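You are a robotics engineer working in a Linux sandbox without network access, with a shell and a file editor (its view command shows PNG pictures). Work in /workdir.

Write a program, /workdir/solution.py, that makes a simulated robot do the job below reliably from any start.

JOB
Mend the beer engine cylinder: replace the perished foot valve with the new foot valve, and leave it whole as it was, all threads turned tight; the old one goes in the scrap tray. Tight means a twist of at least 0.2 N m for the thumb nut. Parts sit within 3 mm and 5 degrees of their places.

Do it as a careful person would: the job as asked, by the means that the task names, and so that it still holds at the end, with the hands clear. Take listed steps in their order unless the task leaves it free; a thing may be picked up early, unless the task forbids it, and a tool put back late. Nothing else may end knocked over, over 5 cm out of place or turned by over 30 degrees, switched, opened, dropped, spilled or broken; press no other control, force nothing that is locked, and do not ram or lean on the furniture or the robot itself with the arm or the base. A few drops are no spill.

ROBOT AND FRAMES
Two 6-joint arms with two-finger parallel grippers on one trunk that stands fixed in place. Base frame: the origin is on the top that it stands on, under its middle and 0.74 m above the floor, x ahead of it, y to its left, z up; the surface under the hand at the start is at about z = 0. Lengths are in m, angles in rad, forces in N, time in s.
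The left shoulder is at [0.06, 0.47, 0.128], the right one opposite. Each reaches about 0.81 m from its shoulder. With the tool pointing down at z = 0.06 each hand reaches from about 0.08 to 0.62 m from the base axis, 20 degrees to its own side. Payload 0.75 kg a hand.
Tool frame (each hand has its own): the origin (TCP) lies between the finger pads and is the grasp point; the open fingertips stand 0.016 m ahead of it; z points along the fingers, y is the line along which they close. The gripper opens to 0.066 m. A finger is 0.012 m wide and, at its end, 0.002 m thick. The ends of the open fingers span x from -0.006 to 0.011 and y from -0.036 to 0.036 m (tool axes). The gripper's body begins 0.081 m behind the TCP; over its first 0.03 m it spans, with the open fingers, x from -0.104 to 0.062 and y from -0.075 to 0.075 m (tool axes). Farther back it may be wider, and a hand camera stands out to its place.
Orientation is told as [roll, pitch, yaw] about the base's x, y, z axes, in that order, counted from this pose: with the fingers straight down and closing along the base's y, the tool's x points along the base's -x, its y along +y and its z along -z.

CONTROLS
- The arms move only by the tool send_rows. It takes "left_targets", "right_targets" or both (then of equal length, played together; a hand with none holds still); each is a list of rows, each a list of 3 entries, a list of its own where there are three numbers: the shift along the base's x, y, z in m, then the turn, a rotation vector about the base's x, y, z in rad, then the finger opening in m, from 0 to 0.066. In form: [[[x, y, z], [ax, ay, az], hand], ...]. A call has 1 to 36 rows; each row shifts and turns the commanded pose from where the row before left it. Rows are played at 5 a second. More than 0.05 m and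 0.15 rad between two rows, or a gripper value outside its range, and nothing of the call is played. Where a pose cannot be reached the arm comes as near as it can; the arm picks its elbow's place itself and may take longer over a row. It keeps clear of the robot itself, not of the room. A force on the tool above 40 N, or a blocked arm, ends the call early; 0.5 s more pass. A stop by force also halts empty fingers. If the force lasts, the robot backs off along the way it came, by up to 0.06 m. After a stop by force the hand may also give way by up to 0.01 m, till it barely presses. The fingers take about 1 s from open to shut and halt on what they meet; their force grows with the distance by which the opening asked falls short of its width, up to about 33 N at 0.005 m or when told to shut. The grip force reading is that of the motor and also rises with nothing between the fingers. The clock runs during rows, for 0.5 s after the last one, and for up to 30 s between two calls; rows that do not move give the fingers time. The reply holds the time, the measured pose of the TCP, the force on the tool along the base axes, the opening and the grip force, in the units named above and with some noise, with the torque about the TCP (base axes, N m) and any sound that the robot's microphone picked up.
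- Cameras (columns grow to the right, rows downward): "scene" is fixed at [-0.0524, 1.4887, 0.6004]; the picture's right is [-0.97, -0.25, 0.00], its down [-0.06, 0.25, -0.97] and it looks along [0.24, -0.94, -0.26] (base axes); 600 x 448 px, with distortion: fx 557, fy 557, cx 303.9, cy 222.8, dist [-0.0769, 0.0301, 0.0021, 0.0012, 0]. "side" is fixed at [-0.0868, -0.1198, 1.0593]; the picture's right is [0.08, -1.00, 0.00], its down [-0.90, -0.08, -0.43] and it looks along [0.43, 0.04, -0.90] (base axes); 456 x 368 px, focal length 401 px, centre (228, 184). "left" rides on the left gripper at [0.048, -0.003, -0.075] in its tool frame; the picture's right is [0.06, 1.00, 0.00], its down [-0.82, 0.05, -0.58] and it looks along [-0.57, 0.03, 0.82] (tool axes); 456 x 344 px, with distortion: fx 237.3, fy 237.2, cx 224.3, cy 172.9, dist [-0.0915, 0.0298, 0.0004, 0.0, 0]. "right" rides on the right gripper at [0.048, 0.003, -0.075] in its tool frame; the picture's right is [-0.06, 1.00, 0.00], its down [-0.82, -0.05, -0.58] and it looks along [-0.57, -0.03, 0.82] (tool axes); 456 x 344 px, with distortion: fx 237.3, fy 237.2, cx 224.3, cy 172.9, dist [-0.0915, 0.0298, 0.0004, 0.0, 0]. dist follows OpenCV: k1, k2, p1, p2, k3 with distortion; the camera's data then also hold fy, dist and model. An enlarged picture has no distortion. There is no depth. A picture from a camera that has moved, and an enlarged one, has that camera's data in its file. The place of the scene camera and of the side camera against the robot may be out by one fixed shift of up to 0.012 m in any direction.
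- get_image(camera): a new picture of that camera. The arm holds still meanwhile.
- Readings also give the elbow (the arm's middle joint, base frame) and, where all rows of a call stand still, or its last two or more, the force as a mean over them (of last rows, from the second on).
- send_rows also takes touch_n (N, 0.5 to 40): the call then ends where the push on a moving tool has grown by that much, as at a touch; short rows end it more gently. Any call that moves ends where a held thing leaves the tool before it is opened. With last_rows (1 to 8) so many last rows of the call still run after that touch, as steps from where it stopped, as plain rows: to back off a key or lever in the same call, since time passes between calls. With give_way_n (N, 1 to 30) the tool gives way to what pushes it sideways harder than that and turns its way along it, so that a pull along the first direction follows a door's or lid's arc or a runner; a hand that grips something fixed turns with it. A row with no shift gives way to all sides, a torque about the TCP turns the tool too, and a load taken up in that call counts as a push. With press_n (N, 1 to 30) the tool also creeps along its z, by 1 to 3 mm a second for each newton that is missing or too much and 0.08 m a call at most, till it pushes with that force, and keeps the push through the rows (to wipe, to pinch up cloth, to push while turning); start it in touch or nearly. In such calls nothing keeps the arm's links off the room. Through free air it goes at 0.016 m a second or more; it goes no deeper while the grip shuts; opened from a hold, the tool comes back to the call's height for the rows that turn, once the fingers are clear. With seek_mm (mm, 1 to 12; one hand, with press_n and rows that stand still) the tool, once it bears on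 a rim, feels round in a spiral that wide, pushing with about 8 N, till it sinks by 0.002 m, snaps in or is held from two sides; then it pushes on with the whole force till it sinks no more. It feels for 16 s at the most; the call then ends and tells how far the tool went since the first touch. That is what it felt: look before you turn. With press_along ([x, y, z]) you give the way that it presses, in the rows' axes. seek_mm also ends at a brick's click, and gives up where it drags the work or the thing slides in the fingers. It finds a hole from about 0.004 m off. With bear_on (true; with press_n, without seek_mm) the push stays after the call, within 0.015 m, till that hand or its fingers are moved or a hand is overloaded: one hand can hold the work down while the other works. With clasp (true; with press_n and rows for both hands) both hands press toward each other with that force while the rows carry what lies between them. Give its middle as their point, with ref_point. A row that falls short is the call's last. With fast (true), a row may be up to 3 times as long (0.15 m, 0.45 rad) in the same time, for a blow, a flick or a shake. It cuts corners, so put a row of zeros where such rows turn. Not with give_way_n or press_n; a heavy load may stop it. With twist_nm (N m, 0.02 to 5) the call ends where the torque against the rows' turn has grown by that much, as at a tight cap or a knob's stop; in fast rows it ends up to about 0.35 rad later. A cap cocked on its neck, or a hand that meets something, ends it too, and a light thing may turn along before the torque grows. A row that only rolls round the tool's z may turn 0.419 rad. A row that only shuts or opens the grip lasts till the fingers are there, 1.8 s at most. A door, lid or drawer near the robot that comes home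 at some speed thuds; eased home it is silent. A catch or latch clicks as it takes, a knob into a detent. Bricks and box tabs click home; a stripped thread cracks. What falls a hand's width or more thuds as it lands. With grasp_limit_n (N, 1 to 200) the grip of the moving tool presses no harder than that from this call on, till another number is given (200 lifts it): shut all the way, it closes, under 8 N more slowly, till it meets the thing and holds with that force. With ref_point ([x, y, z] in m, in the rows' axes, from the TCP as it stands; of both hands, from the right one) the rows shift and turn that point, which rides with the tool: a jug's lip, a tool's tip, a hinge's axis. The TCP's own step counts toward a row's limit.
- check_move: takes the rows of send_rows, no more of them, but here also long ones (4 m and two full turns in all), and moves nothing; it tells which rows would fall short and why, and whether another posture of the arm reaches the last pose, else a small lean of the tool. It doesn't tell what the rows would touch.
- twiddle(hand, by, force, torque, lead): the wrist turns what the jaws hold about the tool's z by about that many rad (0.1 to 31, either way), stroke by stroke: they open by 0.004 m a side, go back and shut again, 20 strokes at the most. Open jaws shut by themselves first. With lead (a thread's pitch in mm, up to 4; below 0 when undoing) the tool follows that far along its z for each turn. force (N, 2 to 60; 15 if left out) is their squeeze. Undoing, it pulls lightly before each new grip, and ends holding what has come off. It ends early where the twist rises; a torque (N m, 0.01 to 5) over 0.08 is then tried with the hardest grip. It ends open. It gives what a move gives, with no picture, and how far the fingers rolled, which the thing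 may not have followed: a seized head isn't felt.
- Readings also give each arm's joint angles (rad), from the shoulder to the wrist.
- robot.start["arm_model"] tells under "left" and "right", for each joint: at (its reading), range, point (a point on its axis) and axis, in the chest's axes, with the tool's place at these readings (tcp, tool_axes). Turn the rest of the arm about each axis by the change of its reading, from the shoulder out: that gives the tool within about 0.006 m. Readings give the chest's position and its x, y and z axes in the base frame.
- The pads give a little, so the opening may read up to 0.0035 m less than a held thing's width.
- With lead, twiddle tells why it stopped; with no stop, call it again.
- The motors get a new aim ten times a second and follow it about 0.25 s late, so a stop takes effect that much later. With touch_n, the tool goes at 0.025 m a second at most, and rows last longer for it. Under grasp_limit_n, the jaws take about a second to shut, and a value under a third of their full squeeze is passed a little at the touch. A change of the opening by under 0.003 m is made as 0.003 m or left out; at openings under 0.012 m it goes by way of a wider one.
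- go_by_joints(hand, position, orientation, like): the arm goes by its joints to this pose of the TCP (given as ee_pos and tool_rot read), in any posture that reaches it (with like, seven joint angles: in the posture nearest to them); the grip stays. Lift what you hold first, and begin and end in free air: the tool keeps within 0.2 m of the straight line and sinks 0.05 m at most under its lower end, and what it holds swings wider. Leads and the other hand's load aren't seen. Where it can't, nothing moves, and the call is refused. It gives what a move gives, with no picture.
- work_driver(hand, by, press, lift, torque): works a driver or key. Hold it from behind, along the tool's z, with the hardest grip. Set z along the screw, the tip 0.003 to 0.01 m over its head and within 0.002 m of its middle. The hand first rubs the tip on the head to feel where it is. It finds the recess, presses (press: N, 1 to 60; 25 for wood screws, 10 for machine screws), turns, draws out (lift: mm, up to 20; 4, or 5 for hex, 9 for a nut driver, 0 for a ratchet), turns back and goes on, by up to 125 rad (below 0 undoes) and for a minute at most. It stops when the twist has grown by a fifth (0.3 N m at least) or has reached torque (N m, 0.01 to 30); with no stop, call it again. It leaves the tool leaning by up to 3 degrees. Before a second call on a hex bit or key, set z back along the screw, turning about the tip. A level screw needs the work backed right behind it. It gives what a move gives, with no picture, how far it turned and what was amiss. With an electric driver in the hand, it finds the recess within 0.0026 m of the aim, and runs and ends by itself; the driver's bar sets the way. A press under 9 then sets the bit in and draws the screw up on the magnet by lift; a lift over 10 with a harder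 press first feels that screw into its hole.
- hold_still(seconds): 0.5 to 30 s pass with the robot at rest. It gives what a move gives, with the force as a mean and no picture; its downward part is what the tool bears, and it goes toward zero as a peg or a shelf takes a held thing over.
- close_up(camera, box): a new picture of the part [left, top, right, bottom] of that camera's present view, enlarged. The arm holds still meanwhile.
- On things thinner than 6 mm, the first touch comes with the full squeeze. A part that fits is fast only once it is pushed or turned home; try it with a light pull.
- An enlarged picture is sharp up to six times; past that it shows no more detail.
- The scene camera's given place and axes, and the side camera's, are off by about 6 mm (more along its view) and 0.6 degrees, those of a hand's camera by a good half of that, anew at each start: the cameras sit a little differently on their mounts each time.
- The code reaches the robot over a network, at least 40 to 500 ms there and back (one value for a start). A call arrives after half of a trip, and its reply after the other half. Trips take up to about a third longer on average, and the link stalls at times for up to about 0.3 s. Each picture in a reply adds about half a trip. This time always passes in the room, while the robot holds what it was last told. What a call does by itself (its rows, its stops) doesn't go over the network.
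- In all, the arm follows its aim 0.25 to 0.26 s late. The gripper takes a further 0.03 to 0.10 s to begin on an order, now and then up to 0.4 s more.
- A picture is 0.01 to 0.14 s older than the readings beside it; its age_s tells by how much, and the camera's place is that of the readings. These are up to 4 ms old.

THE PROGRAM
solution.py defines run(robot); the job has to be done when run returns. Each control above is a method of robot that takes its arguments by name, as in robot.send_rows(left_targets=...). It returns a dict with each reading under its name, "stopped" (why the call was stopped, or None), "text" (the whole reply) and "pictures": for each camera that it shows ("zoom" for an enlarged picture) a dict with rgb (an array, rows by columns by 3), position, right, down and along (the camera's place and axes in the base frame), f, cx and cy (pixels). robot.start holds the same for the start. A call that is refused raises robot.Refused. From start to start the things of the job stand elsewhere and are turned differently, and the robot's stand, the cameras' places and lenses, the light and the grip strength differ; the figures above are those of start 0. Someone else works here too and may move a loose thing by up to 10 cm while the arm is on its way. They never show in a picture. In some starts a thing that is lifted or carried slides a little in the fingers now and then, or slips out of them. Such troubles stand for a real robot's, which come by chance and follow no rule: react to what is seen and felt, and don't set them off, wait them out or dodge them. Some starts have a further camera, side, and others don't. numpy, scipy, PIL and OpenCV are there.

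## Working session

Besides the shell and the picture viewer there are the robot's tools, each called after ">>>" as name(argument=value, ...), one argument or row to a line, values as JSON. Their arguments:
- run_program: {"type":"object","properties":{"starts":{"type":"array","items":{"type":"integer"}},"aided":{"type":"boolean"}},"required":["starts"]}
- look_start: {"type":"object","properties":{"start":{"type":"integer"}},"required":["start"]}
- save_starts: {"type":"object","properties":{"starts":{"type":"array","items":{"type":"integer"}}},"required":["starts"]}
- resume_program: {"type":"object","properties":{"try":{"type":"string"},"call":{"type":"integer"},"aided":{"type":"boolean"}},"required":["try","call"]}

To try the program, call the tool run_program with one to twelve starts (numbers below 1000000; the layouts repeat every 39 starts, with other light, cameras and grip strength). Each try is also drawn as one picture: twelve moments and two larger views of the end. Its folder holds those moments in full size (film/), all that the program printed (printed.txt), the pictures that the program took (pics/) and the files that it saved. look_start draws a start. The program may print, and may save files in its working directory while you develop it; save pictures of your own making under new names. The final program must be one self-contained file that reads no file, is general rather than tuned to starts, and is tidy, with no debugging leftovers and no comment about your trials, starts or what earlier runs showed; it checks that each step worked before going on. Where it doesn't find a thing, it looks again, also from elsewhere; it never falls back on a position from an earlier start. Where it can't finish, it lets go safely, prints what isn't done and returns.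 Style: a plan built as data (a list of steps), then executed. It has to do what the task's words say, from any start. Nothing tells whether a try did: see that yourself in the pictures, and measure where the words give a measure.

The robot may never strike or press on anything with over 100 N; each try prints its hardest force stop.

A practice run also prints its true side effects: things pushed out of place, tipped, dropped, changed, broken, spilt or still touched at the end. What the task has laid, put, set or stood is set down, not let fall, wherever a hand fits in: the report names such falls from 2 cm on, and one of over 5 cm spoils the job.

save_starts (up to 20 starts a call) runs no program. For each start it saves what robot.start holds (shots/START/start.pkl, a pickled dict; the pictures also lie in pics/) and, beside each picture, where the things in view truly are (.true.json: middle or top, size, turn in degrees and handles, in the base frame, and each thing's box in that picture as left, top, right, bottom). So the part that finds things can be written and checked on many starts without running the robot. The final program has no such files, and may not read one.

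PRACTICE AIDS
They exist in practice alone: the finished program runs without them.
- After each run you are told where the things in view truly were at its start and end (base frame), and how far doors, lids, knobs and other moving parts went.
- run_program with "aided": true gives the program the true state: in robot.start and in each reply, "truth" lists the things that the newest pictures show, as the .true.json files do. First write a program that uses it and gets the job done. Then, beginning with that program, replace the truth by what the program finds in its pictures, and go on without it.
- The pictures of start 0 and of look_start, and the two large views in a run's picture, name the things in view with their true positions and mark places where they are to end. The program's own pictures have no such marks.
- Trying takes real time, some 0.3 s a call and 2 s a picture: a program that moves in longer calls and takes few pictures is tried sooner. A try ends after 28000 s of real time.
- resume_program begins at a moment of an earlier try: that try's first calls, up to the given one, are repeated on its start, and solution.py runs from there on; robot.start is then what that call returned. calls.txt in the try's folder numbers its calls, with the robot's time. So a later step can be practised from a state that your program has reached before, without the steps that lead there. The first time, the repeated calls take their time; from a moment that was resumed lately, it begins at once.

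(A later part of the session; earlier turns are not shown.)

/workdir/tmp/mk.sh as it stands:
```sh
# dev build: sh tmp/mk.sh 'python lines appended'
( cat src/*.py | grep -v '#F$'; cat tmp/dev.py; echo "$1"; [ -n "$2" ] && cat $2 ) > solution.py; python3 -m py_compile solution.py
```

```bash
cd /workdir; cat src/h_work.py src/i_plan.py
```

```text
# ---------------------------------------------------------------- the work

SWING = 2.8
FREE_NUT = 0.171
TIGHT = 0.3
OFF_NUT = NUT.width + 0.01
PECKS = [(0, 0)] + [0.00055 * np.sqrt(k) * np.array([np.cos(2.4 * k), np.sin(2.4 * k)]) for k in range(16)]


class Fitter:
    """The steps of the job; each may be begun again after a trouble."""

    def __init__(self, robot):
        self.arm, self.bench = Arm(robot), Bench()
        self.hand = Hand(self.arm, self.bench)
        self.look = Lookout(self.hand)

    def survey(self):
        """Find the cylinder, calibrate the arm on it, and find the other things."""
        arm, bench, look = self.arm, self.bench, self.look
        if not arm.cal.sights:
            look.find_cylinder()
        bench.note("base", np.eye(4))
        for name in ["old valve", "cage"] + OUTSIDE:
            bench.note(name, SEATS[name])
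        sights = 0
        for turn, lean in SIDES:
            bench.note("arm's foot", pose(arm.waist))
            bench.note("mast", inv(arm.cal.base))
            if sights < 4 and look.stand_off(UP * 0.05, turn, lean, 0.34):
                sights += look.sight()
        if sights < 3:
            raise Trouble("the cylinder was not made out from enough sides")
        look.sweep(["leaflet", "tray", "new valve"])
        look.find("tray")
        if not any(look.sight_fingers() for _ in look.views(self.clear_place("cage"), 0.25)):
            raise Trouble("the fingers were not made out")

    def clear_place(self, name, elbow_room=0.0):
        """A place to stand a part, which has just been seen to be free."""
        seen = None
        for x, y in SWEEP:
            place = self.bench.free_place(name, self.arm.waist, elbow_room)
            if place is not None and seen is not None and np.linalg.norm(place - seen) < 0.05:
                return place
            seen = np.array([x, y, 0]) if place is None else place
            if any(self.look.views(seen)):
                self.look.glance()
        if place is None:
            raise Trouble(f"there is no free place for the {name}")
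        return place

    def grips(self, name):
        """The proper grips on an upright part, as options for the hand; each gives the part's pose and its hold."""
        part, T = KINDS[name], self.bench.things[name]
        if tilt_of(T) > UPRIGHT:
            return []
        seated = self.bench.on_cylinder(name)
        poses = [standing(*T[:3, 3], angle * DEG + (0 if seated else yaw_of(T)))
                 for angle in (part.seat_spins if seated else part.spins)]
        return [(T @ inv(part.hold), 0.6 * (seated and k > 0), (T, part.hold)) for k, T in enumerate(poses)]

    def slanted_grips(self, name):
        """Grips across a part in any pose; the best let it be set down the most upright."""
        hand, part, T = self.hand, KINDS[name], self.bench.things[name]
        spins, options = (np.array(part.spins) + part.yaw) * DEG, []
        if np.sin(tilt_of(T)) > 0.25 and part.spins is ALL_ROUND:
            spins = np.arctan2(-T[2, 1], -T[2, 0]) + np.array([0, -18, 18, -36, 36]) * DEG
        (height, width), level = part.girth_at(T), 0.002 - part.depth(T) if part.depth(T) < -0.002 else 0.0
        for slant, flip, angle in product(np.arange(0, np.pi, 6 * DEG), (0, np.pi), spins):
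            tool = T @ standing(0, 0, height, angle) @ pitched(-slant) @ pose(axes=tool_axes(flip)) @ pose(-PADS - (0.003, 0, 0))
            if tilt_of(tool) > np.pi - MOST_LEAN and (lift := hand.off_bench(tool, wide_for(width), level)) < 0.004:
                hold = inv(raised(tool, lift)) @ T
                rest = part.rest_for(hold)
                lean = np.pi - min(tilt_of(tool), tilt_of(rest @ inv(hold)))
                if lean < MOST_LEAN + DEG and hand.off_bench(rest @ inv(hold), wide_for(width)) < 0.006:
                    options.append((T @ inv(hold), 2 * lean + 3 * tilt_of(rest) + 3 * abs(tool[2, 1]) + 100 * lift, (T, hold)))
        return options

    def best_grip(self, name, grips, opening):
        bench = self.bench
        beside = [other for other in bench.things if other == name or bench.on_cylinder(name) and bench.on_cylinder(other)]
        return self.hand.choose(grips(name), opening, beside)

    def take(self, name, grips, width):
        """Grip a part and lift it clear; grips gives the ways to do so from where it is."""
        arm, bench, hand, look = self.arm, self.bench, self.hand, self.look
        opening = wide_for(width)
        for _ in range(4):
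            grip = self.best_grip(name, grips, opening)
            if grip is None:
                raise Trouble(f"the hand has no room at the {name}")
            T, hold = grip
            bench.note(name, T)
            hand.travel(hand.hover(T @ inv(hold), opening, 0.02), opening)
            if bench.on_cylinder(name):
                look.sight()
            if look.confirm(name):
                break
        else:
            raise Trouble(f"the {name} does not stay where it is seen")
        goal = bench.things[name] @ inv(hold)
        goal = raised(goal, hand.off_bench(goal, opening))
        arm.plumb(raised(goal, 0.022))
        arm.settle(raised(goal, 0.022), 0.001)
        arm.settle(goal, speed=0.03)
        dev_show(self, "grip at", goal)  #D
        hand.shut(name, width)
        arm.go(raised(arm.tool, 0.015), 0.03, touching=True)
        hand.rise()

    def set_down(self, places, opening):
        """Set the held part down in the best of some poses, each with its penalty."""
        hand, name, options = self.hand, self.hand.held, []
        for T, penalty in places:
            short = hand.off_bench(T @ inv(hand.hold), opening)
            if short < 0.012:
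                options.append((raised(T, short) @ inv(hand.hold), penalty + 100 * short, raised(T, short)))
        T = hand.choose(options, opening)
        if T is None:
            raise Trouble(f"the hand has no room to set the {name} down")
        hand.travel(hand.hover(T @ inv(hand.hold), opening, 0.02))
        self.look.regard_load()
        self.lower(T)
        hand.let_go(opening)
        hand.rise()

    def lower(self, T):
        """Bring the held part straight down till it just bears on what is under it at T."""
        arm, goal = self.arm, self.hand.tool_for(T)
        if arm.tool[2, 3] > goal[2, 3] + 0.012:
            arm.plumb(raised(goal, 0.007), 0.06)
        arm.go(goal, 0.015, touching=True)
        for _ in range(5):
            height = arm.tool[2, 3]
            dev_show(self, "lowered", goal)  #D
            arm.rows([np.r_[0, 0, -0.0012, 0, 0, 0]])
            if height - arm.tool[2, 3] < 0.0005:
                break
        dev_show(self, "bears", goal)  #D

    def put_by(self, name, place):
        """Set the held part down on the bench, as upright as the grip allows, and look how it has come to rest."""
        rest, outward = KINDS[name].rest_for(self.hand.hold), unit(place - self.arm.waist)
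        poses = [standing(*place, angle * DEG) @ rest for angle in ALL_ROUND]
        self.set_down([(T, T[:3, 2] @ outward) for T in poses], wide_for(self.hand.width))
        self.look.confirm(name)

    def take_anyhow(self, name):
        """Pick a part up as it lies."""
        part, bench = KINDS[name], self.bench
        place = apply(bench.things[name], part.middle) * (1, 1, 0)
        if "rack" not in bench.things and any(self.look.views(place)):
            self.look.glance(["rack"], place, 0.1)
        self.take(name, self.slanted_grips, part.girth_at(bench.things[name])[1])

    def at_hand(self, name):
        """Whether a part stands where the hand has room for the proper grip."""
        return self.hand.held != name and self.best_grip(name, self.grips, wide_for(KINDS[name].width)) is not None

    def stand_up(self, name):
        """Have a part stand at hand; one that lies is turned up in stages."""
        for _ in range(8):
            if self.at_hand(name):
                return
            place = self.clear_place(name, 0.05)
            if self.hand.held != name:
                self.take_anyhow(name)
            self.put_by(name, place)
        raise Trouble(f"the {name} does not stand")

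    def fetch(self, name):
        """Have a part in the proper grip."""
        part, hand = KINDS[name], self.hand
        if hand.held != name or hand.width != part.width or tilt_of(inv(part.hold) @ hand.hold) > UPRIGHT:
            self.stand_up(name)
            self.take(name, self.grips, part.width)

    def park(self, name):
        """Have a part stand on the bench, out of the way of the work."""
        if self.hand.held != name:
            self.stand_up(name)
        if self.hand.held == name or np.hypot(*self.bench.things[name][:2, 3]) < 0.08 + 0.05 * KINDS[name].tall:
            place = self.clear_place(name)
            self.fetch(name)
            self.put_by(name, place)

    def in_tray(self, name):
        """Look whether a part lies in the scrap tray."""
        bench, look = self.bench, self.look
        loose = self.hand.held != name and not bench.on_cylinder(name)
        expected = loose and bench.in_tray(name)
        any(look.views(bench.things["tray"][:3, 3]))
        look.confirm("tray")
        if expected and not look.tray_is_empty():
            return True
        if loose:
            look.confirm(name)
        return loose and bench.in_tray(name)

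    def scrap(self, name):
        """Have a part lie in the scrap tray."""
        hand, part = self.hand, KINDS[name]
        if self.in_tray(name):
            return
        if self.at_hand(name):
            self.fetch(name)
        elif hand.held != name:
            self.take_anyhow(name)
        self.in_tray(name)
        tray = self.bench.things["tray"]
        tools = [(spin(self.arm.heading(tray[:3, 3])) @ pitched(-lean * DEG) @ pose(axes=tool_axes(yaw * DEG)), lean / 8)
                 for lean in (0, 12, 24) for yaw in ALL_ROUND[::2]]
        self.set_down([(pose(apply(tray, (x, 0, 0.004))) @ part.resting(tool @ hand.hold), penalty + 40 * abs(x))
                       for x in (0, 0.02, -0.02) for tool, penalty in tools], hand.width + 0.012)
        if not self.in_tray(name):
            raise Trouble(f"the {name} is not in the tray")

    def enter(self, T, gate, host):
        """Feed the held part, upright as at T, into a close fit; where it stays on the rim, try beside."""
        arm, hand = self.arm, self.hand
        top = self.bench.things[host]
        centre = T[:2, 3] + 0.5 * apply(top, UP * (gate - top[2, 3]))[:2]
        for attempt, aside in enumerate(PECKS):
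            above = pose((*(centre + aside), gate + 0.003), T[:3, :3])
            arm.plumb(hand.tool_for(raised(above, 0.001)), 0.02 if attempt else 0.06)
            if attempt % 6 == 2 or (not attempt and gate == max(KINDS[hand.held].gates)):
                self.look.regard_load()
                self.look.sight()
            goal, foot = hand.tool_for(above), hand.hold[:3, 3]
            arm.settle(goal, 0.0004, foot, 0.02)
            dev_show(self, f"gate {gate} try {attempt}", goal, foot)  #D
            for _ in range(4):
                height = apply(arm.tool, foot)[2]
                arm.go(raised(goal, height - above[2, 3] - 0.0035), 0.01, touching=True)
                dev_show(self, "  in?", goal, foot)  #D
                if apply(arm.tool, foot)[2] < gate - 0.0025:
                    return
                if height < gate + 0.0015 and apply(arm.tool, foot)[2] > height - 0.001:
                    break
        raise Trouble(f"the {hand.held} does not go in")

    def seat(self, name):
        """Put a part in its place on the cylinder."""
        bench, hand, part = self.bench, self.hand, KINDS[name]
        self.fetch(name)
        seats = [(SEATS[name] @ spin(angle * DEG), 2.0 * bool(angle)) for angle in part.seat_spins]
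        T = hand.choose([(hand.tool_for(T), penalty, T) for T, penalty in seats], wide_for(part.width),
                        [n for n in bench.things if bench.on_cylinder(n)])
        if T is None:
            raise Trouble(f"the hand has no room at the {name}'s seat")
        hand.travel(hand.hover(hand.tool_for(T), wide_for(part.width)))
        self.look.regard_load()
        for gate, host in part.gates.items():
            self.enter(T, gate, host)
        self.lower(T)
        hand.let_go(wide_for(part.width))
        hand.rise()
        self.look.sight()
        self.look.confirm(name)
        self.check_seat(name)

    def check_seat(self, name, most_tilt=3 * DEG):
        T = self.bench.things[name]
        if not by_seat(name, T, 0.0028) or T[2, 3] > SEATS[name][2, 3] + 0.0025 or tilt_of(T) > most_tilt:
            raise Trouble(f"the {name} does not sit in its place")

    def wind(self, end):
        """Turn the open fingers to one end of the wrist's swing."""
        self.arm.roll(self.arm.q[5] - end)

    def nut_grip(self, T):
        """The tool's pose, at its present yaw, with a nut at T on its axis."""
        return pose(T[:3, 3] + UP * NUT.tip, tool_axes(tool_angles(self.arm.tool)[0])) @ pose((-NUT.aside, 0, -TIP_Z))

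    def over_rod(self, name, opening=None):
        """Bring the hand over a nut's rod, ready for pure turns of the wrist."""
        place = SEATS[name][:3, 3] + UP * 0.03
        self.hand.travel(self.hand.hover(pose(place, tool_axes(self.arm.heading(place))), wide_for(NUT.width), 0.025), opening)
        self.arm.take_aim()

    def comes_up(self):
        """Pull lightly on what is in the fingers; returns whether it follows."""
        arm = self.arm
        height, force = arm.tool[2, 3], arm.reply["left_ft_force"][2]
        for _ in range(5):
            arm.rows([np.r_[UP * 0.004, 0, 0, 0]])
            log("   pull", mm(arm.tool[2, 3] - height), arm.reply["left_ft_force"][2] - force)  #D
            if arm.reply["left_ft_force"][2] < force - 10:
                break
            if arm.tool[2, 3] > height + 0.003:
                return True
        return False

    def unscrew(self, name):
        """Spin a nut off its rod and stand it on the bench."""
        arm, bench, hand, look = self.arm, self.bench, self.hand, self.look
        place = self.clear_place(name)
        if hand.held != name and bench.on_cylinder(name):
            self.over_rod(name, OFF_NUT)
            look.sight()
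            look.landmark = BASE.solids
            look.confirm(name)
            for _ in range(14):
                self.wind(-SWING)
                T = bench.things[name]
                arm.settle(self.nut_grip(T), 0.001, speed=0.05)
                hand.shut(name, NUT.width)
                arm.roll(-2 * SWING, 0.0015)
                dev_show(self, "stroke", self.nut_grip(T))  #D
                if T[2, 3] > FREE_NUT - 0.0015 and self.comes_up():
                    break
                hand.let_go(OFF_NUT)
                bench.note(name, raised(T, min(PITCH * SWING / np.pi, FREE_NUT - T[2, 3])))
            else:
                raise Trouble(f"the {name} does not come off")
        if hand.held == name:
            self.put_by(name, place)
        else:
            self.park(name)

    def start_nut(self, name):
        """Put a nut on its rod and turn it till the thread takes."""
        arm, hand = self.arm, self.hand
        if hand.held == name or not self.on_rod(self.bench.things[name]):
            self.fetch(name)
            self.over_rod(name)
            self.wind(SWING)
            self.look.regard_load()
            T = standing(*SEATS[name][:2, 3], FREE_NUT, yaw_of(arm.tool @ hand.hold))
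            self.enter(T, ROD_TOP, "base")
            self.lower(T)
            arm.roll(2 * SWING, -PITCH, twist_nm=TIGHT)
            hand.let_go(OFF_NUT)

    def on_rod(self, T):
        return np.hypot(T[0, 3], abs(T[1, 3]) - ROD_Y) < 0.004 and 0.15 < T[2, 3] < ROD_TOP - 0.002

    def stroke(self, name, angle, rate=0.41):
        """Turn a nut down its rod, or up it by a negative angle; returns whether it came tight."""
        arm, T = self.arm, self.bench.things[name]
        self.wind(angle / 2)
        arm.settle(self.nut_grip(T), 0.001, speed=0.05)
        self.hand.shut(name, NUT.width)
        tight = arm.roll(angle, -PITCH * angle / (2 * np.pi), rate, twist_nm=TIGHT if angle > 0 else 4 * TIGHT)
        dev_show(self, f"stroke {angle:.1f}", self.nut_grip(T))  #D
        tight = tight and by_seat(name, arm.tool @ self.hand.hold, 0.0065)
        self.hand.let_go(OFF_NUT)
        self.bench.note(name, raised(T, -PITCH * (angle / 2 - arm.q[5]) / (2 * np.pi)))
        return tight

    def height_of(self, name):
        """Look how far a nut stands above its seat; endless if it is not on its rod."""
        self.over_rod(name, OFF_NUT)
        self.look.confirm(name)
        log("   height", name, mm((self.bench.things[name] - SEATS[name])[2, 3]), dev_truth("nut", "cover"))  #D
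        return (self.bench.things[name] - SEATS[name])[2, 3] if self.on_rod(self.bench.things[name]) else np.inf

    def run_down(self, name):
        """Have a nut on its rod, all but touching the cover, which one tight nut alone would tip."""
        for _ in range(7):
            self.start_nut(name)
            height = self.height_of(name)
            if -0.0008 < height < 0.001:
                return
            if height < np.inf:
                angle = 2 * np.pi * (height - (0.0009 if height > 0.0025 else 0.0004)) / PITCH
                count = int(np.ceil(abs(angle) / (2 * SWING)))
                if any(self.stroke(name, angle / count) for _ in range(count)) and self.height_of(name) > 0.002:
                    self.stroke(name, -2 * SWING)
                    raise Trouble(f"the {name} binds on its rod")
        raise Trouble(f"the {name} does not run down")

    def tighten(self, *nuts):
        """Turn the nuts by turns, a little at a time to keep the cover level, till each stays tight."""
        in_a_row = 0
        for name in nuts * 10:
            if abs(self.height_of(name)) > 0.002:
                in_a_row = 0
                for nut in sorted(nuts, key=self.height_of):
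                    self.run_down(nut)
            else:
                in_a_row = in_a_row + 1 if self.stroke(name, 3.0, 0.1) else 0
            if in_a_row > len(nuts):
                return
        raise Trouble("the nuts do not come tight")

    def inspect(self):
        """Look whether the cylinder is whole as it was."""
        self.look.landmark = CYLINDER.solids
        if not any(self.look.sight() and self.look.fit("cover", [SEATS["cover"]]) for _ in self.look.views(UP * 0.08, 0.34)):
            raise Trouble("the cylinder does not look whole")
        self.check_seat("cover", 1.6 * DEG)

    def withdraw(self):
        """Leave the hand open and high above the bench, near the arm's foot."""
        heading = self.arm.heading(np.zeros(3)) + 30 * DEG
        self.hand.travel(standing(*self.arm.waist[:2], 0.3, heading) @ pose((0.22, 0, 0), TOOL_DOWN), OPEN)

    def free_hand(self):
        """After a trouble: give up a part that has left the fingers or is fast on its rod, and get into free air."""
        arm, hand, name = self.arm, self.hand, self.hand.held
        if name:
            arm.grip(0)
            if arm.opening < hand.width / 2:
                log("   DROPPED", name, mm((arm.tool @ hand.hold)[:3, 3]))  #D
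                hand.let_go(0.0)
                self.bench.forget(name)
            elif self.on_rod(arm.tool @ hand.hold):
                hand.let_go(wide_for(NUT.width))
        elif not arm.asked:
            arm.grip(wide_for(arm.opening))
        hand.rise()

    def recover(self):
        """Get ready to begin a step again, and find what has been lost."""
        self.free_hand()
        for name in self.look.missing(self.bench.last):
            if name != self.hand.held:
                self.look.find(name)

    def give_up(self):
        """Set down what is in the hand, and take the hand clear."""
        self.free_hand()
        self.bench.last = dict(self.bench.things)
        if self.hand.held:
            self.put_by(self.hand.held, self.clear_place(self.hand.held))
        self.withdraw()


# ---------------------------------------------------------------- the plan

PLAN = [
    (Fitter.survey, (), "find the things"),
    (Fitter.stand_up, ("new valve",), "stand the new valve upright"),
    (Fitter.unscrew, ("left nut",), "take off the left nut"),
    (Fitter.unscrew, ("right nut",), "take off the right nut"),
    (Fitter.park, ("cover",), "take off the cover"),
    (Fitter.park, ("piston",), "take out the piston"),
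    (Fitter.park, ("barrel",), "take off the barrel"),
    (Fitter.park, ("cage",), "take out the valve cage"),
    (Fitter.scrap, ("old valve",), "put the perished valve in the scrap tray"),
    (Fitter.seat, ("new valve",), "fit the new valve"),
    (Fitter.seat, ("cage",), "put back the valve cage"),
    (Fitter.seat, ("barrel",), "put back the barrel"),
    (Fitter.seat, ("piston",), "put back the piston"),
    (Fitter.seat, ("cover",), "put back the cover"),
    (Fitter.run_down, ("left nut",), "run the left nut down"),
    (Fitter.run_down, ("right nut",), "run the right nut down"),
    (Fitter.tighten, ("right nut", "left nut"), "tighten the nuts"),
    (Fitter.inspect, (), "make sure that the cylinder is whole"),
    (Fitter.scrap, ("old valve",), "make sure that the perished valve is in the scrap tray"),
    (Fitter.withdraw, (), "take the hand clear"),
]
ATTEMPTS = 6


def carry_out(fitter, step, arguments, purpose):
    """Do one step, beginning it again after a trouble; returns whether it got done."""
    for attempt in range(ATTEMPTS):
        try:
            if attempt:
                fitter.recover()
            step(fitter, *arguments)
            return True
        except Trouble as trouble:
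            print(f"Trouble while trying to {purpose}: {trouble}")
            dev_trouble(fitter, trouble)  #D
    return False


def run(robot):
    fitter, first = dev_begin(robot)  #D
    fitter = Fitter(robot)  #F
    for number, (step, arguments, purpose) in enumerate(PLAN):
        if number < first: continue  #D
        if dev_step(fitter, number, purpose): return  #D
        if not carry_out(fitter, step, arguments, purpose):
            carry_out(fitter, Fitter.give_up, (), "let go safely")
            print("Not done: " + "; ".join(purpose for _, _, purpose in PLAN[number:]))
            return
    print("The cylinder is whole again with its new valve, and the old one is in the scrap tray.")
```

```bash
cd /workdir; sh tmp/mk.sh 'LAST=99'; cat tmp/dev.py; sed -n 108,130p src/b_view.py; df -h /workdir | tail -1; du -sh runs
```

```text
import pickle, os, time, traceback
np.set_printoptions(precision=4,suppress=True,linewidth=170)
LOG=[None]; DEV={'n':0,'pics':True}
def log(*a):
    if LOG[0] is None: LOG[0]=open('log.txt','w')
    print(*a,file=LOG[0],flush=True)
def mm(v): return (np.array(v)*1000).round(1)
def dg(v): return np.degrees(v).round(1)
def overlay(view,items,others=(),scale=1.0):
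    im=cv2.resize(np.ascontiguousarray(view.rgb[:,:,::-1]),None,fx=scale,fy=scale,interpolation=cv2.INTER_CUBIC)
    for k,(solids,T) in enumerate(items):
        P,t=outline(view,solids,T,list(others),6.0)
        for u in view.project(apply(T,P)) if len(P) else []:
            cv2.circle(im,tuple(((u+0.5)*scale-0.5).round().astype(int)),1,[(0,255,0),(255,0,255),(255,255,0),(0,0,255)][k%4],-1)
    return im
def plainview(view): return {a:b for a,b in view.__dict__.items() if a not in('slopes','tint')}
def loadview(path):
    d,k=pickle.load(open(path,'rb')); v=object.__new__(View); v.__dict__.update(d); v.slopes={}; return v,k
def dev_fit(tag,view,solids,T0,fit,others,tool=None,camera=None):
    DEV['n']+=1; n=f"{DEV['n']:03d}_{tag.replace(' ','_')}"
    if tool is not None: st=step_between(inv(T0)@tool,inv(fit.T)@tool); where=''
    elif camera is not None: st=gap_between(camera@T0,camera@fit.T); P=camera@fit.T; where=f'at {mm(P[:3,3])} tilt {dg(tilt_of(P))} yaw {dg(yaw_of(P))}'
    else: st=step_between(T0,fit.T); where=''
    log(f'  [{n}] share {fit.share:.2f}/{fit.least:.2f} n {fit.count} d {mm(st[:3])} {dg(st[3:])} {where}')
    if DEV['pics']:
        cv2.imwrite(n+'.jpg',overlay(view,[(solids,fit.T)],others))
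        f=DEV.get('fitter')
        if f: pickle.dump((plainview(view),dict(T0=T0,T=fit.T,camera=camera,things=dict(f.bench.things),opening=f.arm.opening,mount=f.look.eye.mount,held=f.hand.held,hold=f.hand.hold,wood=f.look.wood,tool=f.arm.tool)),open(n+'.pkl','wb'))
def bench_picture(b):
    im=np.dstack([b.bare*120]*3).astype(np.uint8); r=b.relief(); im[r>0]=np.c_[0*r[r>0],80+r[r>0].clip(0,.25)*700,255+0*r[r>0]]
    return cv2.resize(im[::-1,::-1][20:-40,30:-50],None,fx=1.5,fy=1.5,interpolation=cv2.INTER_NEAREST)
def dev_glance(look,view,camera):
    DEV['n']+=1; n=f"{DEV['n']:03d}_glance"; log(f'  [{n}]')
    if DEV['pics']:
        a=view.rgb[:,:,::-1]; m=bench_picture(look.bench); cv2.imwrite(n+'.jpg',np.hstack([a,cv2.resize(m,(m.shape[1]*a.shape[0]//m.shape[0],a.shape[0]))]))
        pickle.dump((plainview(view),dict(camera=camera,things=dict(look.bench.things),opening=look.arm.opening,mount=look.eye.mount,wood=look.wood,waist=look.arm.waist)),open(n+'.pkl','wb'))
def dev_show(f,tag,goal,point=(0,0,TIP_Z)):
    a=f.arm; r=a.reply
    log(f"   {tag} t={r['time']:.0f} off {mm(apply(a.tool,point)-apply(goal,point))} {dg(gap_between(goal,a.tool)[3:])} F {r['left_ft_force']} Tz {r['left_wrist_torque'][2]} o {mm(a.opening)} q5 {a.q[5]:.2f}")
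def dev_truth(*keys): return [(t['name'],t['centre'][2],t['yaw'],t['tilt']) for t in DEV.get('truth',[]) if any(k in t['name'] for k in keys)]
def dev_trouble(f,t): log('TROUBLE',t,'t',f.arm.reply['time'],'call',DEV['calls'][0],'at',mm(f.arm.tool[:3,3]),[x.name+':'+str(x.lineno) for x in traceback.extract_tb(t.__traceback__)][1:])
class Counted:
    def __init__(s,r,n): s.r=r; s.start=r.start; s.Refused=r.Refused; DEV['calls']=[n]
    def __getattr__(s,k):
        def f(**a):
            DEV['calls'][0]+=1; r=getattr(s.r,k)(**a)
            if 'truth' in r: DEV['truth']=r['truth']
            if DEV['pics'] and 'left_ee_pos' in r:
                with open('trace.pkl','ab') as h: pickle.dump((DEV['calls'][0],k,a,{x:y for x,y in r.items() if x.startswith('left') or x in('time','stopped')},[x.name for x in traceback.extract_stack()][-7:-2]),h)
                for line in r['text'].splitlines():
                    if 'sound' in line or 'heard' in line: log('   SOUND',line)
            return r
        return f
def save_state(f,name):
    a=f.arm; c=a.cal
    d=dict(start={k:v for k,v in DEV['start'].items() if k!='pictures'},lens=dict(DEV['start']['pictures']['left']),arm={k:getattr(a,k) for k in('asked','aim','play','lag','way')},cal=dict(x=c.x,cov=c.cov,guess=c.guess),
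      sights=[(t,l,x.__dict__) for t,l,x in c.sights],fs=[(t,x.__dict__) for t,x in c.finger_sights],things=f.bench.things,bare=f.bench.bare,held=f.hand.held,hold=f.hand.hold,width=f.hand.width,
      wood=f.look.wood,whole=f.look.landmark is CYLINDER.solids,mounts=f.look.eye.mounts,calls=DEV['calls'][0],n=DEV['n'],extra={k:v for k,v in f.__dict__.items() if k not in('arm','bench','hand','look')})
    pickle.dump(d,open(name,'wb'))
def dev_begin(robot):
    if not RESUME:
        DEV['start']=robot.start; f=DEV['fitter']=Fitter(Counted(robot,0)); return f,0
    d=pickle.load(open(f'/workdir/runs/{RESUME[0]}/S{RESUME[1]:02d}.state','rb')); r=Counted(robot,d['calls']); DEV['n']=d['n']
    r.start=DEV['start']={**d['start'],'pictures':{'left':d['lens']}}; f=DEV['fitter']=Fitter(r); a=f.arm
    a.__dict__.update(d['arm']); a.cal.__dict__.update(d['cal']); a.cal.sights=[(t,l,Fit(**x)) for t,l,x in d['sights']]; a.cal.finger_sights=[(t,Fit(**x)) for t,x in d['fs']]
    f.bench.things=d['things']; f.bench.bare=d['bare']; f.hand.held=d['held']; f.hand.hold=d['hold']; f.hand.width=d.get('width'); f.look.wood=d['wood']; f.look.eye.mounts=d['mounts']; f.__dict__.update(d['extra'])
    if not d['whole']: f.look.landmark=BASE.solids
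    a.reply=robot.start
    if 'left_ee_pos' not in a.reply: a.call('hold_still',seconds=0.5)
    return f,RESUME[1]
def dev_step(f,number,purpose):
    log(f"STEP {number} {purpose} t={f.arm.reply['time']:.0f} call {DEV['calls'][0]} cpu {time.process_time():.0f}")
    if number and DEV['pics']: save_state(f,f'S{number:02d}.state')
    if number in HOOKS: return HOOKS[number](f)
    return number==LAST
RESUME=None; LAST=99; HOOKS={}
    along = unit(view.project(apply(T, points + 1e-4 * tangents)) - pixels)
    return pixels, along[:, ::-1] * (1, -1)


def leverage(view, points, normals, T):
    """Pixels that each edge point moves along its normal for a small step of the thing."""
    moves = np.array([np.broadcast_to(e, points.shape) for e in np.eye(3)] + [np.cross(e, points) for e in np.eye(3)])
    change = view.project(apply(T, points + 1e-5 * moves)) - view.project(apply(T, points))
    return (change * normals).sum(-1).T / 1e-5


def nearest_edges(view, pixels, normals, reach, blur):
    """For each point, how far along its normal the likeliest edge lies and how clear that edge is (0 to 1)."""
    offsets = np.arange(-reach - 1, reach + 1.01, 0.5)
    profile = view.contrast(pixels[:, None] + offsets[None, :, None] * normals[:, None], normals[:, None], blur)
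    mid = profile[:, 1:-1]
    peak = (mid > profile[:, :-2]) & (mid >= profile[:, 2:])
    clear = mid ** 2 / (mid ** 2 + 0.035 ** 2)
    merit = peak * clear * mid ** 0.3 * np.exp(-0.5 * (offsets[1:-1] / (0.6 * reach)) ** 2)
    rows, best = np.arange(len(pixels)), merit.argmax(1)
    a, b, c = (profile[rows, best + k] for k in range(3))
    shift = offsets[best + 1] + 0.25 * (a - c) / np.minimum(a - 2 * b + c, -1e-9)
    found = merit[rows, best] > 0
/dev/vda        252G  6.1G   76G   8% /
4.4G	runs
```

>>> run_program(
  starts=[40,44,50,60,58,75,76,77],
)

```text
start 40: the program ran to its end; ended at 1016 s after 776 calls; force stops 0; side effects: none; picture: runs/037_start40/film.png
truly, at the start (base frame, m): foot valve middle [0.344, 0.364, 0.014], turned 38.0 degrees; steel barrel middle [0.225, 0.242, 0.097], turned -88.0 degrees; piston middle [0.225, 0.242, 0.136], turned -88.0 degrees; top cover middle [0.225, 0.242, 0.165], turned -88.0 degrees; thumb nut middle [0.223, 0.292, 0.172], turned -88.0 degrees; thumb nut middle [0.227, 0.192, 0.172], turned -88.0 degrees; scrap tray top [0.36, 0.081, 0.004], turned -119.0 degrees; tasting glass middle [0.307, -0.561, 0.035], turned 92.0 degrees; tasting glass middle [0.219, -0.564, 0.035], turned 92.0 degrees; tasting glass middle [0.395, -0.557, 0.035], turned 92.0 degrees; red miniature middle [0.398, -0.642, 0.053], turned -88.0 degrees; blue miniature middle [0.4, -0.708, 0.053], turned -88.0 degrees; leaflet middle [0.537, 0.202, 0.133], turned -88.0 degrees; leaflet middle [0.565, -0.264, 0.133], turned -88.0 degrees; green miniature middle [0.403, -0.774, 0.053], turned -88.0 degrees; valve spindle middle [0.317, -0.155, 0.043], turned 92.0 degrees
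truly, at the end (base frame, m): foot valve middle [0.224, 0.242, 0.035], turned 91.0 degrees; valve cage middle [0.225, 0.243, 0.047], turned -88.0 degrees; steel barrel middle [0.224, 0.243, 0.097], turned -117.0 degrees; piston middle [0.224, 0.243, 0.136], turned -88.0 degrees; top cover middle [0.224, 0.243, 0.165], turned -87.0 degrees; thumb nut middle [0.223, 0.292, 0.172], turned 59.0 degrees; thumb nut middle [0.227, 0.192, 0.172], turned 38.0 degrees; perished foot valve middle [0.36, 0.082, 0.021], turned -86.0 degrees; scrap tray top [0.36, 0.081, 0.004], turned -119.0 degrees; tasting glass middle [0.307, -0.561, 0.035], turned 92.0 degrees; tasting glass middle [0.219, -0.564, 0.035], turned 92.0 degrees; tasting glass middle [0.395, -0.557, 0.035], turned 92.0 degrees; red miniature middle [0.398, -0.642, 0.053], turned -88.0 degrees; blue miniature middle [0.4, -0.708, 0.053], turned -88.0 degrees; leaflet middle [0.537, 0.202, 0.133], turned -88.0 degrees; leaflet middle [0.565, -0.264, 0.133], turned -88.0 degrees
Trouble while trying to put the perished valve in the scrap tray: the fingers did not get the old valve
The cylinder is whole again with its new valve, and the old one is in the scrap tray.

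start 44: the program ran to its end; ended at 1307 s after 850 calls; force stops 0; side effects: none; picture: runs/037_start44/film.png
truly, at the start (base frame, m): foot valve middle [0.518, 0.295, 0.014], turned 65.0 degrees; valve cage middle [0.295, 0.164, 0.047], turned -96.0 degrees; steel barrel middle [0.295, 0.164, 0.097], turned -96.0 degrees; piston middle [0.295, 0.164, 0.136], turned -96.0 degrees; top cover middle [0.295, 0.164, 0.165], turned -96.0 degrees; thumb nut middle [0.3, 0.214, 0.172], turned -96.0 degrees; thumb nut middle [0.29, 0.115, 0.172], turned -96.0 degrees; scrap tray top [0.358, 0.018, 0.004], turned -74.0 degrees; leaflet middle [0.555, -0.387, 0.133], turned -96.0 degrees; tasting glass middle [0.343, -0.651, 0.035], turned 84.0 degrees; tasting glass middle [0.255, -0.641, 0.035], turned 84.0 degrees; valve spindle middle [0.326, -0.241, 0.043], turned 84.0 degrees; coil spring middle [0.268, -0.235, 0.037], turned 84.0 degrees; red miniature middle [0.332, -0.735, 0.053], turned -96.0 degrees; tasting glass middle [0.168, -0.632, 0.035], turned 84.0 degrees; measure badge middle [0.332, -0.186, 0.022], turned -96.0 degrees
truly, at the end (base frame, m): foot valve middle [0.296, 0.165, 0.035], turned -122.0 degrees; valve cage middle [0.295, 0.165, 0.047], turned -97.0 degrees; steel barrel middle [0.295, 0.166, 0.097], turned -126.0 degrees; piston middle [0.295, 0.166, 0.136], turned -96.0 degrees; top cover middle [0.295, 0.165, 0.165], turned -96.0 degrees; thumb nut middle [0.3, 0.214, 0.172], turned -62.0 degrees; thumb nut middle [0.29, 0.115, 0.172], turned -14.0 degrees; perished foot valve middle [0.359, 0.017, 0.021], turned -151.0 degrees; scrap tray top [0.358, 0.018, 0.004], turned -74.0 degrees; leaflet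 middle [0.555, -0.387, 0.133], turned -96.0 degrees; tasting glass middle [0.343, -0.651, 0.035], turned 84.0 degrees; tasting glass middle [0.255, -0.641, 0.035], turned 84.0 degrees; valve spindle middle [0.326, -0.241, 0.043], turned 84.0 degrees; coil spring middle [0.268, -0.235, 0.037], turned 84.0 degrees; red miniature middle [0.332, -0.735, 0.053], turned -96.0 degrees; tasting glass middle [0.168, -0.632, 0.035], turned 84.0 degrees
The cylinder is whole again with its new valve, and the old one is in the scrap tray.

start 50: the program ran to its end; ended at 1133 s after 854 calls; force stops 0; side effects: none; picture: runs/037_start50/film.png
truly, at the start (base frame, m): foot valve middle [0.481, 0.232, 0.014], turned 168.0 degrees; valve cage middle [0.305, 0.184, 0.047], turned -97.0 degrees; steel barrel middle [0.305, 0.184, 0.097], turned -97.0 degrees; piston middle [0.305, 0.184, 0.136], turned -97.0 degrees; top cover middle [0.305, 0.184, 0.165], turned -97.0 degrees; thumb nut middle [0.31, 0.234, 0.172], turned -97.0 degrees; thumb nut middle [0.299, 0.134, 0.172], turned -97.0 degrees; scrap tray top [0.447, 0.054, 0.004], turned -88.0 degrees; leaflet middle [0.56, -0.37, 0.133], turned -97.0 degrees; tasting glass middle [0.345, -0.631, 0.035], turned 83.0 degrees; tasting glass middle [0.258, -0.621, 0.035], turned 83.0 degrees; red miniature middle [0.334, -0.716, 0.053], turned -97.0 degrees; valve spindle middle [0.332, -0.222, 0.043], turned 83.0 degrees; tasting glass middle [0.171, -0.611, 0.035], turned 83.0 degrees; coil spring middle [0.275, -0.215, 0.037], turned 83.0 degrees; blue miniature middle [0.327, -0.781, 0.053], turned -97.0 degrees
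truly, at the end (base frame, m): foot valve middle [0.305, 0.185, 0.035], turned 102.0 degrees; valve cage middle [0.304, 0.185, 0.047], turned -96.0 degrees; steel barrel middle [0.303, 0.185, 0.097], turned -127.0 degrees; piston middle [0.304, 0.185, 0.136], turned -111.0 degrees; top cover middle [0.304, 0.185, 0.165], turned -97.0 degrees; thumb nut middle [0.31, 0.234, 0.172], turned -74.0 degrees; thumb nut middle [0.299, 0.134, 0.172], turned 66.0 degrees; perished foot valve middle [0.45, 0.055, 0.021], turned -82.0 degrees; scrap tray top [0.447, 0.054, 0.004], turned -88.0 degrees; leaflet middle [0.56, -0.37, 0.133], turned -97.0 degrees; tasting glass middle [0.345, -0.631, 0.035], turned 83.0 degrees; tasting glass middle [0.258, -0.621, 0.035], turned 83.0 degrees; red miniature middle [0.334, -0.716, 0.053], turned -97.0 degrees; valve spindle middle [0.332, -0.222, 0.043], turned 83.0 degrees; tasting glass middle [0.171, -0.611, 0.035], turned 83.0 degrees; coil spring middle [0.275, -0.215, 0.037], turned 83.0 degrees
The cylinder is whole again with its new valve, and the old one is in the scrap tray.

start 60: the program ran to its end; ended at 1222 s after 804 calls; force stops 0; side effects: none; picture: runs/037_start60/film.png
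truly, at the start (base frame, m): foot valve middle [0.439, 0.235, 0.014], turned 172.0 degrees; valve cage middle [0.285, 0.164, 0.047], turned -93.0 degrees; steel barrel middle [0.285, 0.164, 0.097], turned -93.0 degrees; piston middle [0.285, 0.164, 0.136], turned -93.0 degrees; top cover middle [0.285, 0.164, 0.165], turned -93.0 degrees; thumb nut middle [0.288, 0.214, 0.172], turned -93.0 degrees; thumb nut middle [0.282, 0.114, 0.172], turned -93.0 degrees; scrap tray top [0.348, 0.017, 0.004], turned 59.0 degrees; tasting glass middle [0.288, -0.643, 0.035], turned 87.0 degrees; tasting glass middle [0.376, -0.648, 0.035], turned 87.0 degrees; valve spindle middle [0.337, -0.24, 0.043], turned 87.0 degrees; leaflet middle [0.574, -0.373, 0.133], turned -93.0 degrees; coil spring middle [0.279, -0.237, 0.037], turned 87.0 degrees; red miniature middle [0.37, -0.733, 0.053], turned -93.0 degrees; sealing ring middle [0.283, -0.179, 0.033], turned 87.0 degrees; leaflet middle [0.585, 0.157, 0.133], turned -92.0 degrees
truly, at the end (base frame, m): foot valve middle [0.284, 0.164, 0.035], turned 173.0 degrees; valve cage middle [0.285, 0.164, 0.047], turned -93.0 degrees; steel barrel middle [0.285, 0.164, 0.097], turned -108.0 degrees; piston middle [0.284, 0.165, 0.136], turned -93.0 degrees; top cover middle [0.285, 0.164, 0.165], turned -94.0 degrees; thumb nut middle [0.288, 0.214, 0.172], turned 76.0 degrees; thumb nut middle [0.282, 0.114, 0.172], turned -67.0 degrees; perished foot valve middle [0.348, 0.018, 0.021], turned -91.0 degrees; scrap tray top [0.348, 0.017, 0.004], turned 59.0 degrees; tasting glass middle [0.288, -0.643, 0.035], turned 87.0 degrees; tasting glass middle [0.376, -0.648, 0.035], turned 87.0 degrees; valve spindle middle [0.337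, -0.24, 0.043], turned 87.0 degrees; leaflet middle [0.574, -0.373, 0.133], turned -93.0 degrees; coil spring middle [0.279, -0.237, 0.037], turned 87.0 degrees; red miniature middle [0.37, -0.733, 0.053], turned -93.0 degrees; sealing ring middle [0.283, -0.179, 0.033], turned 87.0 degrees
Trouble while trying to put the perished valve in the scrap tray: the fingers did not get the old valve
The cylinder is whole again with its new valve, and the old one is in the scrap tray.

start 58: the program ran to its end; ended at 1136 s after 828 calls; force stops 0; side effects: none; picture: runs/037_start58/film.png
truly, at the start (base frame, m): foot valve middle [0.514, 0.365, 0.025], turned 24.0 degrees; valve cage middle [0.322, 0.144, 0.047], turned -93.0 degrees; steel barrel middle [0.322, 0.144, 0.097], turned -93.0 degrees; piston middle [0.322, 0.144, 0.136], turned -93.0 degrees; top cover middle [0.322, 0.144, 0.165], turned -93.0 degrees; thumb nut middle [0.325, 0.194, 0.172], turned -93.0 degrees; thumb nut middle [0.32, 0.094, 0.172], turned -93.0 degrees; scrap tray top [0.296, -0.021, 0.004], turned 10.0 degrees; coil spring middle [0.318, -0.257, 0.037], turned 87.0 degrees; tasting glass middle [0.327, -0.663, 0.035], turned 87.0 degrees; valve spindle middle [0.376, -0.26, 0.043], turned 87.0 degrees; tasting glass middle [0.239, -0.658, 0.035], turned 87.0 degrees; tasting glass middle [0.415, -0.667, 0.035], turned 87.0 degrees; leaflet middle [0.612, -0.393, 0.133], turned -93.0 degrees; sealing ring middle [0.321, -0.199, 0.033], turned 87.0 degrees; measure badge middle [0.379, -0.204, 0.022], turned -93.0 degrees
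truly, at the end (base frame, m): foot valve middle [0.323, 0.143, 0.035], turned -22.0 degrees; valve cage middle [0.322, 0.143, 0.047], turned -94.0 degrees; steel barrel middle [0.322, 0.143, 0.097], turned -169.0 degrees; piston middle [0.322, 0.144, 0.136], turned -93.0 degrees; top cover middle [0.322, 0.144, 0.165], turned -94.0 degrees; thumb nut middle [0.325, 0.194, 0.172], turned -78.0 degrees; thumb nut middle [0.32, 0.094, 0.172], turned 169.0 degrees; perished foot valve middle [0.297, -0.02, 0.021], turned -98.0 degrees; scrap tray top [0.296, -0.021, 0.004], turned 10.0 degrees; coil spring middle [0.318, -0.257, 0.037], turned 87.0 degrees; tasting glass middle [0.327, -0.663, 0.035], turned 87.0 degrees; valve spindle middle [0.376, -0.26, 0.043], turned 87.0 degrees; tasting glass middle [0.239, -0.658, 0.035], turned 87.0 degrees; tasting glass middle [0.415, -0.667, 0.035], turned 87.0 degrees; leaflet middle [0.612, -0.393, 0.133], turned -93.0 degrees; sealing ring middle [0.321, -0.199, 0.033], turned 87.0 degrees
Trouble while trying to take off the right nut: the arm was stopped (stopped in row 15 (left hand): the held thing left the tool; the commanded pose is now the measured one)
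Trouble while trying to take off the right nut: the arm was stopped (stopped in row 14 (left hand): the held thing left the tool; the commanded pose is now the measured one)
Trouble while trying to take off the right nut: the arm was stopped (stopped in row 3 (left hand): the held thing left the tool; the commanded pose is now the measured one)
The cylinder is whole again with its new valve, and the old one is in the scrap tray.

start 75: the program ran to its end; ended at 1070 s after 732 calls; force stops 0; side effects: none; picture: runs/037_start75/film.png
truly, at the start (base frame, m): foot valve middle [0.402, 0.105, 0.017], turned -64.0 degrees; valve cage middle [0.294, 0.2, 0.047], turned -85.0 degrees; steel barrel middle [0.294, 0.2, 0.097], turned -85.0 degrees; piston middle [0.294, 0.2, 0.136], turned -85.0 degrees; top cover middle [0.294, 0.2, 0.165], turned -85.0 degrees; thumb nut middle [0.289, 0.25, 0.172], turned -85.0 degrees; thumb nut middle [0.299, 0.15, 0.172], turned -85.0 degrees; scrap tray top [0.33, -0.007, 0.004], turned -59.0 degrees; tasting glass middle [0.329, -0.605, 0.035], turned 95.0 degrees; tasting glass middle [0.416, -0.597, 0.035], turned 95.0 degrees; tasting glass middle [0.504, -0.589, 0.035], turned 95.0 degrees; coil spring middle [0.348, -0.197, 0.037], turned 95.0 degrees; red miniature middle [0.511, -0.674, 0.053], turned -85.0 degrees; valve spindle middle [0.406, -0.191, 0.043], turned 95.0 degrees; sealing ring middle [0.343, -0.139, 0.033], turned 95.0 degrees; blue miniature middle [0.517, -0.739, 0.053], turned -85.0 degrees
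truly, at the end (base frame, m): foot valve middle [0.294, 0.201, 0.035], turned -64.0 degrees; valve cage middle [0.294, 0.2, 0.047], turned -85.0 degrees; steel barrel middle [0.294, 0.201, 0.097], turned -115.0 degrees; piston middle [0.294, 0.2, 0.136], turned -85.0 degrees; top cover middle [0.294, 0.201, 0.165], turned -85.0 degrees; thumb nut middle [0.289, 0.25, 0.172], turned -30.0 degrees; thumb nut middle [0.299, 0.15, 0.172], turned 45.0 degrees; perished foot valve middle [0.332, -0.006, 0.021], turned 176.0 degrees; scrap tray top [0.33, -0.007, 0.004], turned -59.0 degrees; tasting glass middle [0.329, -0.605, 0.035], turned 95.0 degrees; tasting glass middle [0.416, -0.597, 0.035], turned 95.0 degrees; tasting glass middle [0.504, -0.589, 0.035], turned 95.0 degrees; coil spring middle [0.348, -0.197, 0.037], turned 95.0 degrees; red miniature middle [0.511, -0.674, 0.053], turned -85.0 degrees; valve spindle middle [0.406, -0.191, 0.043], turned 95.0 degrees; leaflet middle [0.607, 0.234, 0.133], turned -86.0 degrees
The cylinder is whole again with its new valve, and the old one is in the scrap tray.

start 76: the program ran to its end; ended at 1456 s after 822 calls; force stops 0; side effects: none; picture: runs/037_start76/film.png
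truly, at the start (base frame, m): foot valve middle [0.208, 0.278, 0.017], turned -159.0 degrees; valve cage middle [0.288, 0.177, 0.047], turned -92.0 degrees; steel barrel middle [0.288, 0.177, 0.097], turned -92.0 degrees; piston middle [0.288, 0.176, 0.136], turned -92.0 degrees; top cover middle [0.288, 0.177, 0.165], turned -92.0 degrees; thumb nut middle [0.29, 0.226, 0.172], turned -92.0 degrees; thumb nut middle [0.287, 0.127, 0.172], turned -92.0 degrees; scrap tray top [0.416, 0.208, 0.004], turned 164.0 degrees; tasting glass middle [0.309, -0.63, 0.035], turned 88.0 degrees; tasting glass middle [0.221, -0.627, 0.035], turned 88.0 degrees; tasting glass middle [0.397, -0.633, 0.035], turned 88.0 degrees; valve spindle middle [0.35, -0.226, 0.043], turned 88.0 degrees; coil spring middle [0.292, -0.224, 0.037], turned 88.0 degrees; scrap tray middle [0.416, 0.208, 0.013], turned 164.0 degrees; red miniature middle [0.393, -0.718, 0.053], turned -92.0 degrees; leaflet middle [0.589, -0.354, 0.133], turned -92.0 degrees
truly, at the end (base frame, m): foot valve middle [0.289, 0.177, 0.035], turned -139.0 degrees; valve cage middle [0.288, 0.176, 0.047], turned -92.0 degrees; steel barrel middle [0.289, 0.175, 0.097], turned -92.0 degrees; piston middle [0.289, 0.175, 0.136], turned -92.0 degrees; top cover middle [0.288, 0.176, 0.165], turned -91.0 degrees; thumb nut middle [0.29, 0.226, 0.172], turned -146.0 degrees; thumb nut middle [0.287, 0.127, 0.172], turned 1.0 degrees; perished foot valve middle [0.419, 0.209, 0.021], turned -130.0 degrees; scrap tray top [0.416, 0.208, 0.004], turned 164.0 degrees; tasting glass middle [0.309, -0.63, 0.035], turned 88.0 degrees; tasting glass middle [0.221, -0.627, 0.035], turned 88.0 degrees; tasting glass middle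 [0.397, -0.633, 0.035], turned 88.0 degrees; scrap tray middle [0.416, 0.208, 0.013], turned 164.0 degrees; valve spindle middle [0.35, -0.226, 0.043], turned 88.0 degrees; coil spring middle [0.292, -0.224, 0.037], turned 88.0 degrees; red miniature middle [0.393, -0.718, 0.053], turned -92.0 degrees
Trouble while trying to fit the new valve: the fingers did not get the new valve
The cylinder is whole again with its new valve, and the old one is in the scrap tray.

start 77: the program ran to its end; ended at 455 s after 315 calls; force stops 0; side effects: none; picture: runs/037_start77/film.png
truly, at the start (base frame, m): foot valve middle [0.266, 0.305, 0.017], turned -33.0 degrees; valve cage middle [0.21, 0.188, 0.047], turned -85.0 degrees; steel barrel middle [0.21, 0.188, 0.097], turned -85.0 degrees; piston middle [0.21, 0.188, 0.136], turned -85.0 degrees; top cover middle [0.21, 0.188, 0.165], turned -85.0 degrees; thumb nut middle [0.206, 0.237, 0.172], turned -85.0 degrees; thumb nut middle [0.214, 0.138, 0.172], turned -85.0 degrees; scrap tray top [0.342, 0.024, 0.004], turned -142.0 degrees; tasting glass middle [0.326, -0.611, 0.035], turned 95.0 degrees; tasting glass middle [0.238, -0.618, 0.035], turned 95.0 degrees; tasting glass middle [0.413, -0.603, 0.035], turned 95.0 degrees; red miniature middle [0.419, -0.688, 0.053], turned -85.0 degrees; leaflet middle [0.505, 0.297, 0.133], turned -84.0 degrees; valve spindle middle [0.319, -0.205, 0.043], turned 95.0 degrees; coil spring middle [0.261, -0.21, 0.037], turned 95.0 degrees; leaflet middle [0.571, -0.304, 0.133], turned -85.0 degrees
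truly, at the end (base frame, m): foot valve middle [0.266, 0.305, 0.017], turned -33.0 degrees; valve cage middle [0.21, 0.188, 0.047], turned -85.0 degrees; steel barrel middle [0.21, 0.188, 0.098], turned -85.0 degrees; piston middle [0.05, 0.155, 0.016], turned 35.0 degrees; top cover middle [-0.061, 0.231, 0.016], turned -145.0 degrees; thumb nut middle [0.352, 0.179, 0.007], turned -102.0 degrees; thumb nut middle [0.14, 0.025, 0.007], turned -108.0 degrees; scrap tray top [0.342, 0.024, 0.004], turned -142.0 degrees; tasting glass middle [0.326, -0.611, 0.035], turned 95.0 degrees; tasting glass middle [0.238, -0.618, 0.035], turned 95.0 degrees; tasting glass middle [0.413, -0.603, 0.035], turned 95.0 degrees; red miniature middle [0.419, -0.688, 0.053], turned -85.0 degrees; valve spindle middle [0.319, -0.205, 0.043], turned 95.0 degrees; coil spring middle [0.261, -0.21, 0.037], turned 95.0 degrees; leaflet middle [0.571, -0.304, 0.133], turned -85.0 degrees; scrap tray middle [0.342, 0.024, 0.013], turned -142.0 degrees
Trouble while trying to take out the piston: the arm was stopped (stopped in row 12 (left hand): the held thing left the tool; the commanded pose is now the measured one)
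Trouble while trying to take out the piston: the arm does not reach there
Trouble while trying to take out the piston: the arm does not reach there
Trouble while trying to take out the piston: the arm does not reach there
Trouble while trying to take out the piston: the arm does not reach there
Trouble while trying to take out the piston: the arm does not reach there
Trouble while trying to let go safely: the arm does not reach there
Trouble while trying to let go safely: the arm does not reach there
Trouble while trying to let go safely: the arm does not reach there
Trouble while trying to let go safely: the arm does not reach there
Trouble while trying to let go safely: the arm does not reach there
Trouble while trying to let go safely: the arm does not reach there
Not done: take out the piston; take off the barrel; take out the valve cage; put the perished valve in the scrap tray; fit the new valve; put back the valve cage; put back the barrel; put back the piston; put back the cover; run the left nut down; run the right nut down; tighten the nuts; make sure that the cylinder is whole; make sure that the perished valve is in the scrap tray; take the hand clear
```

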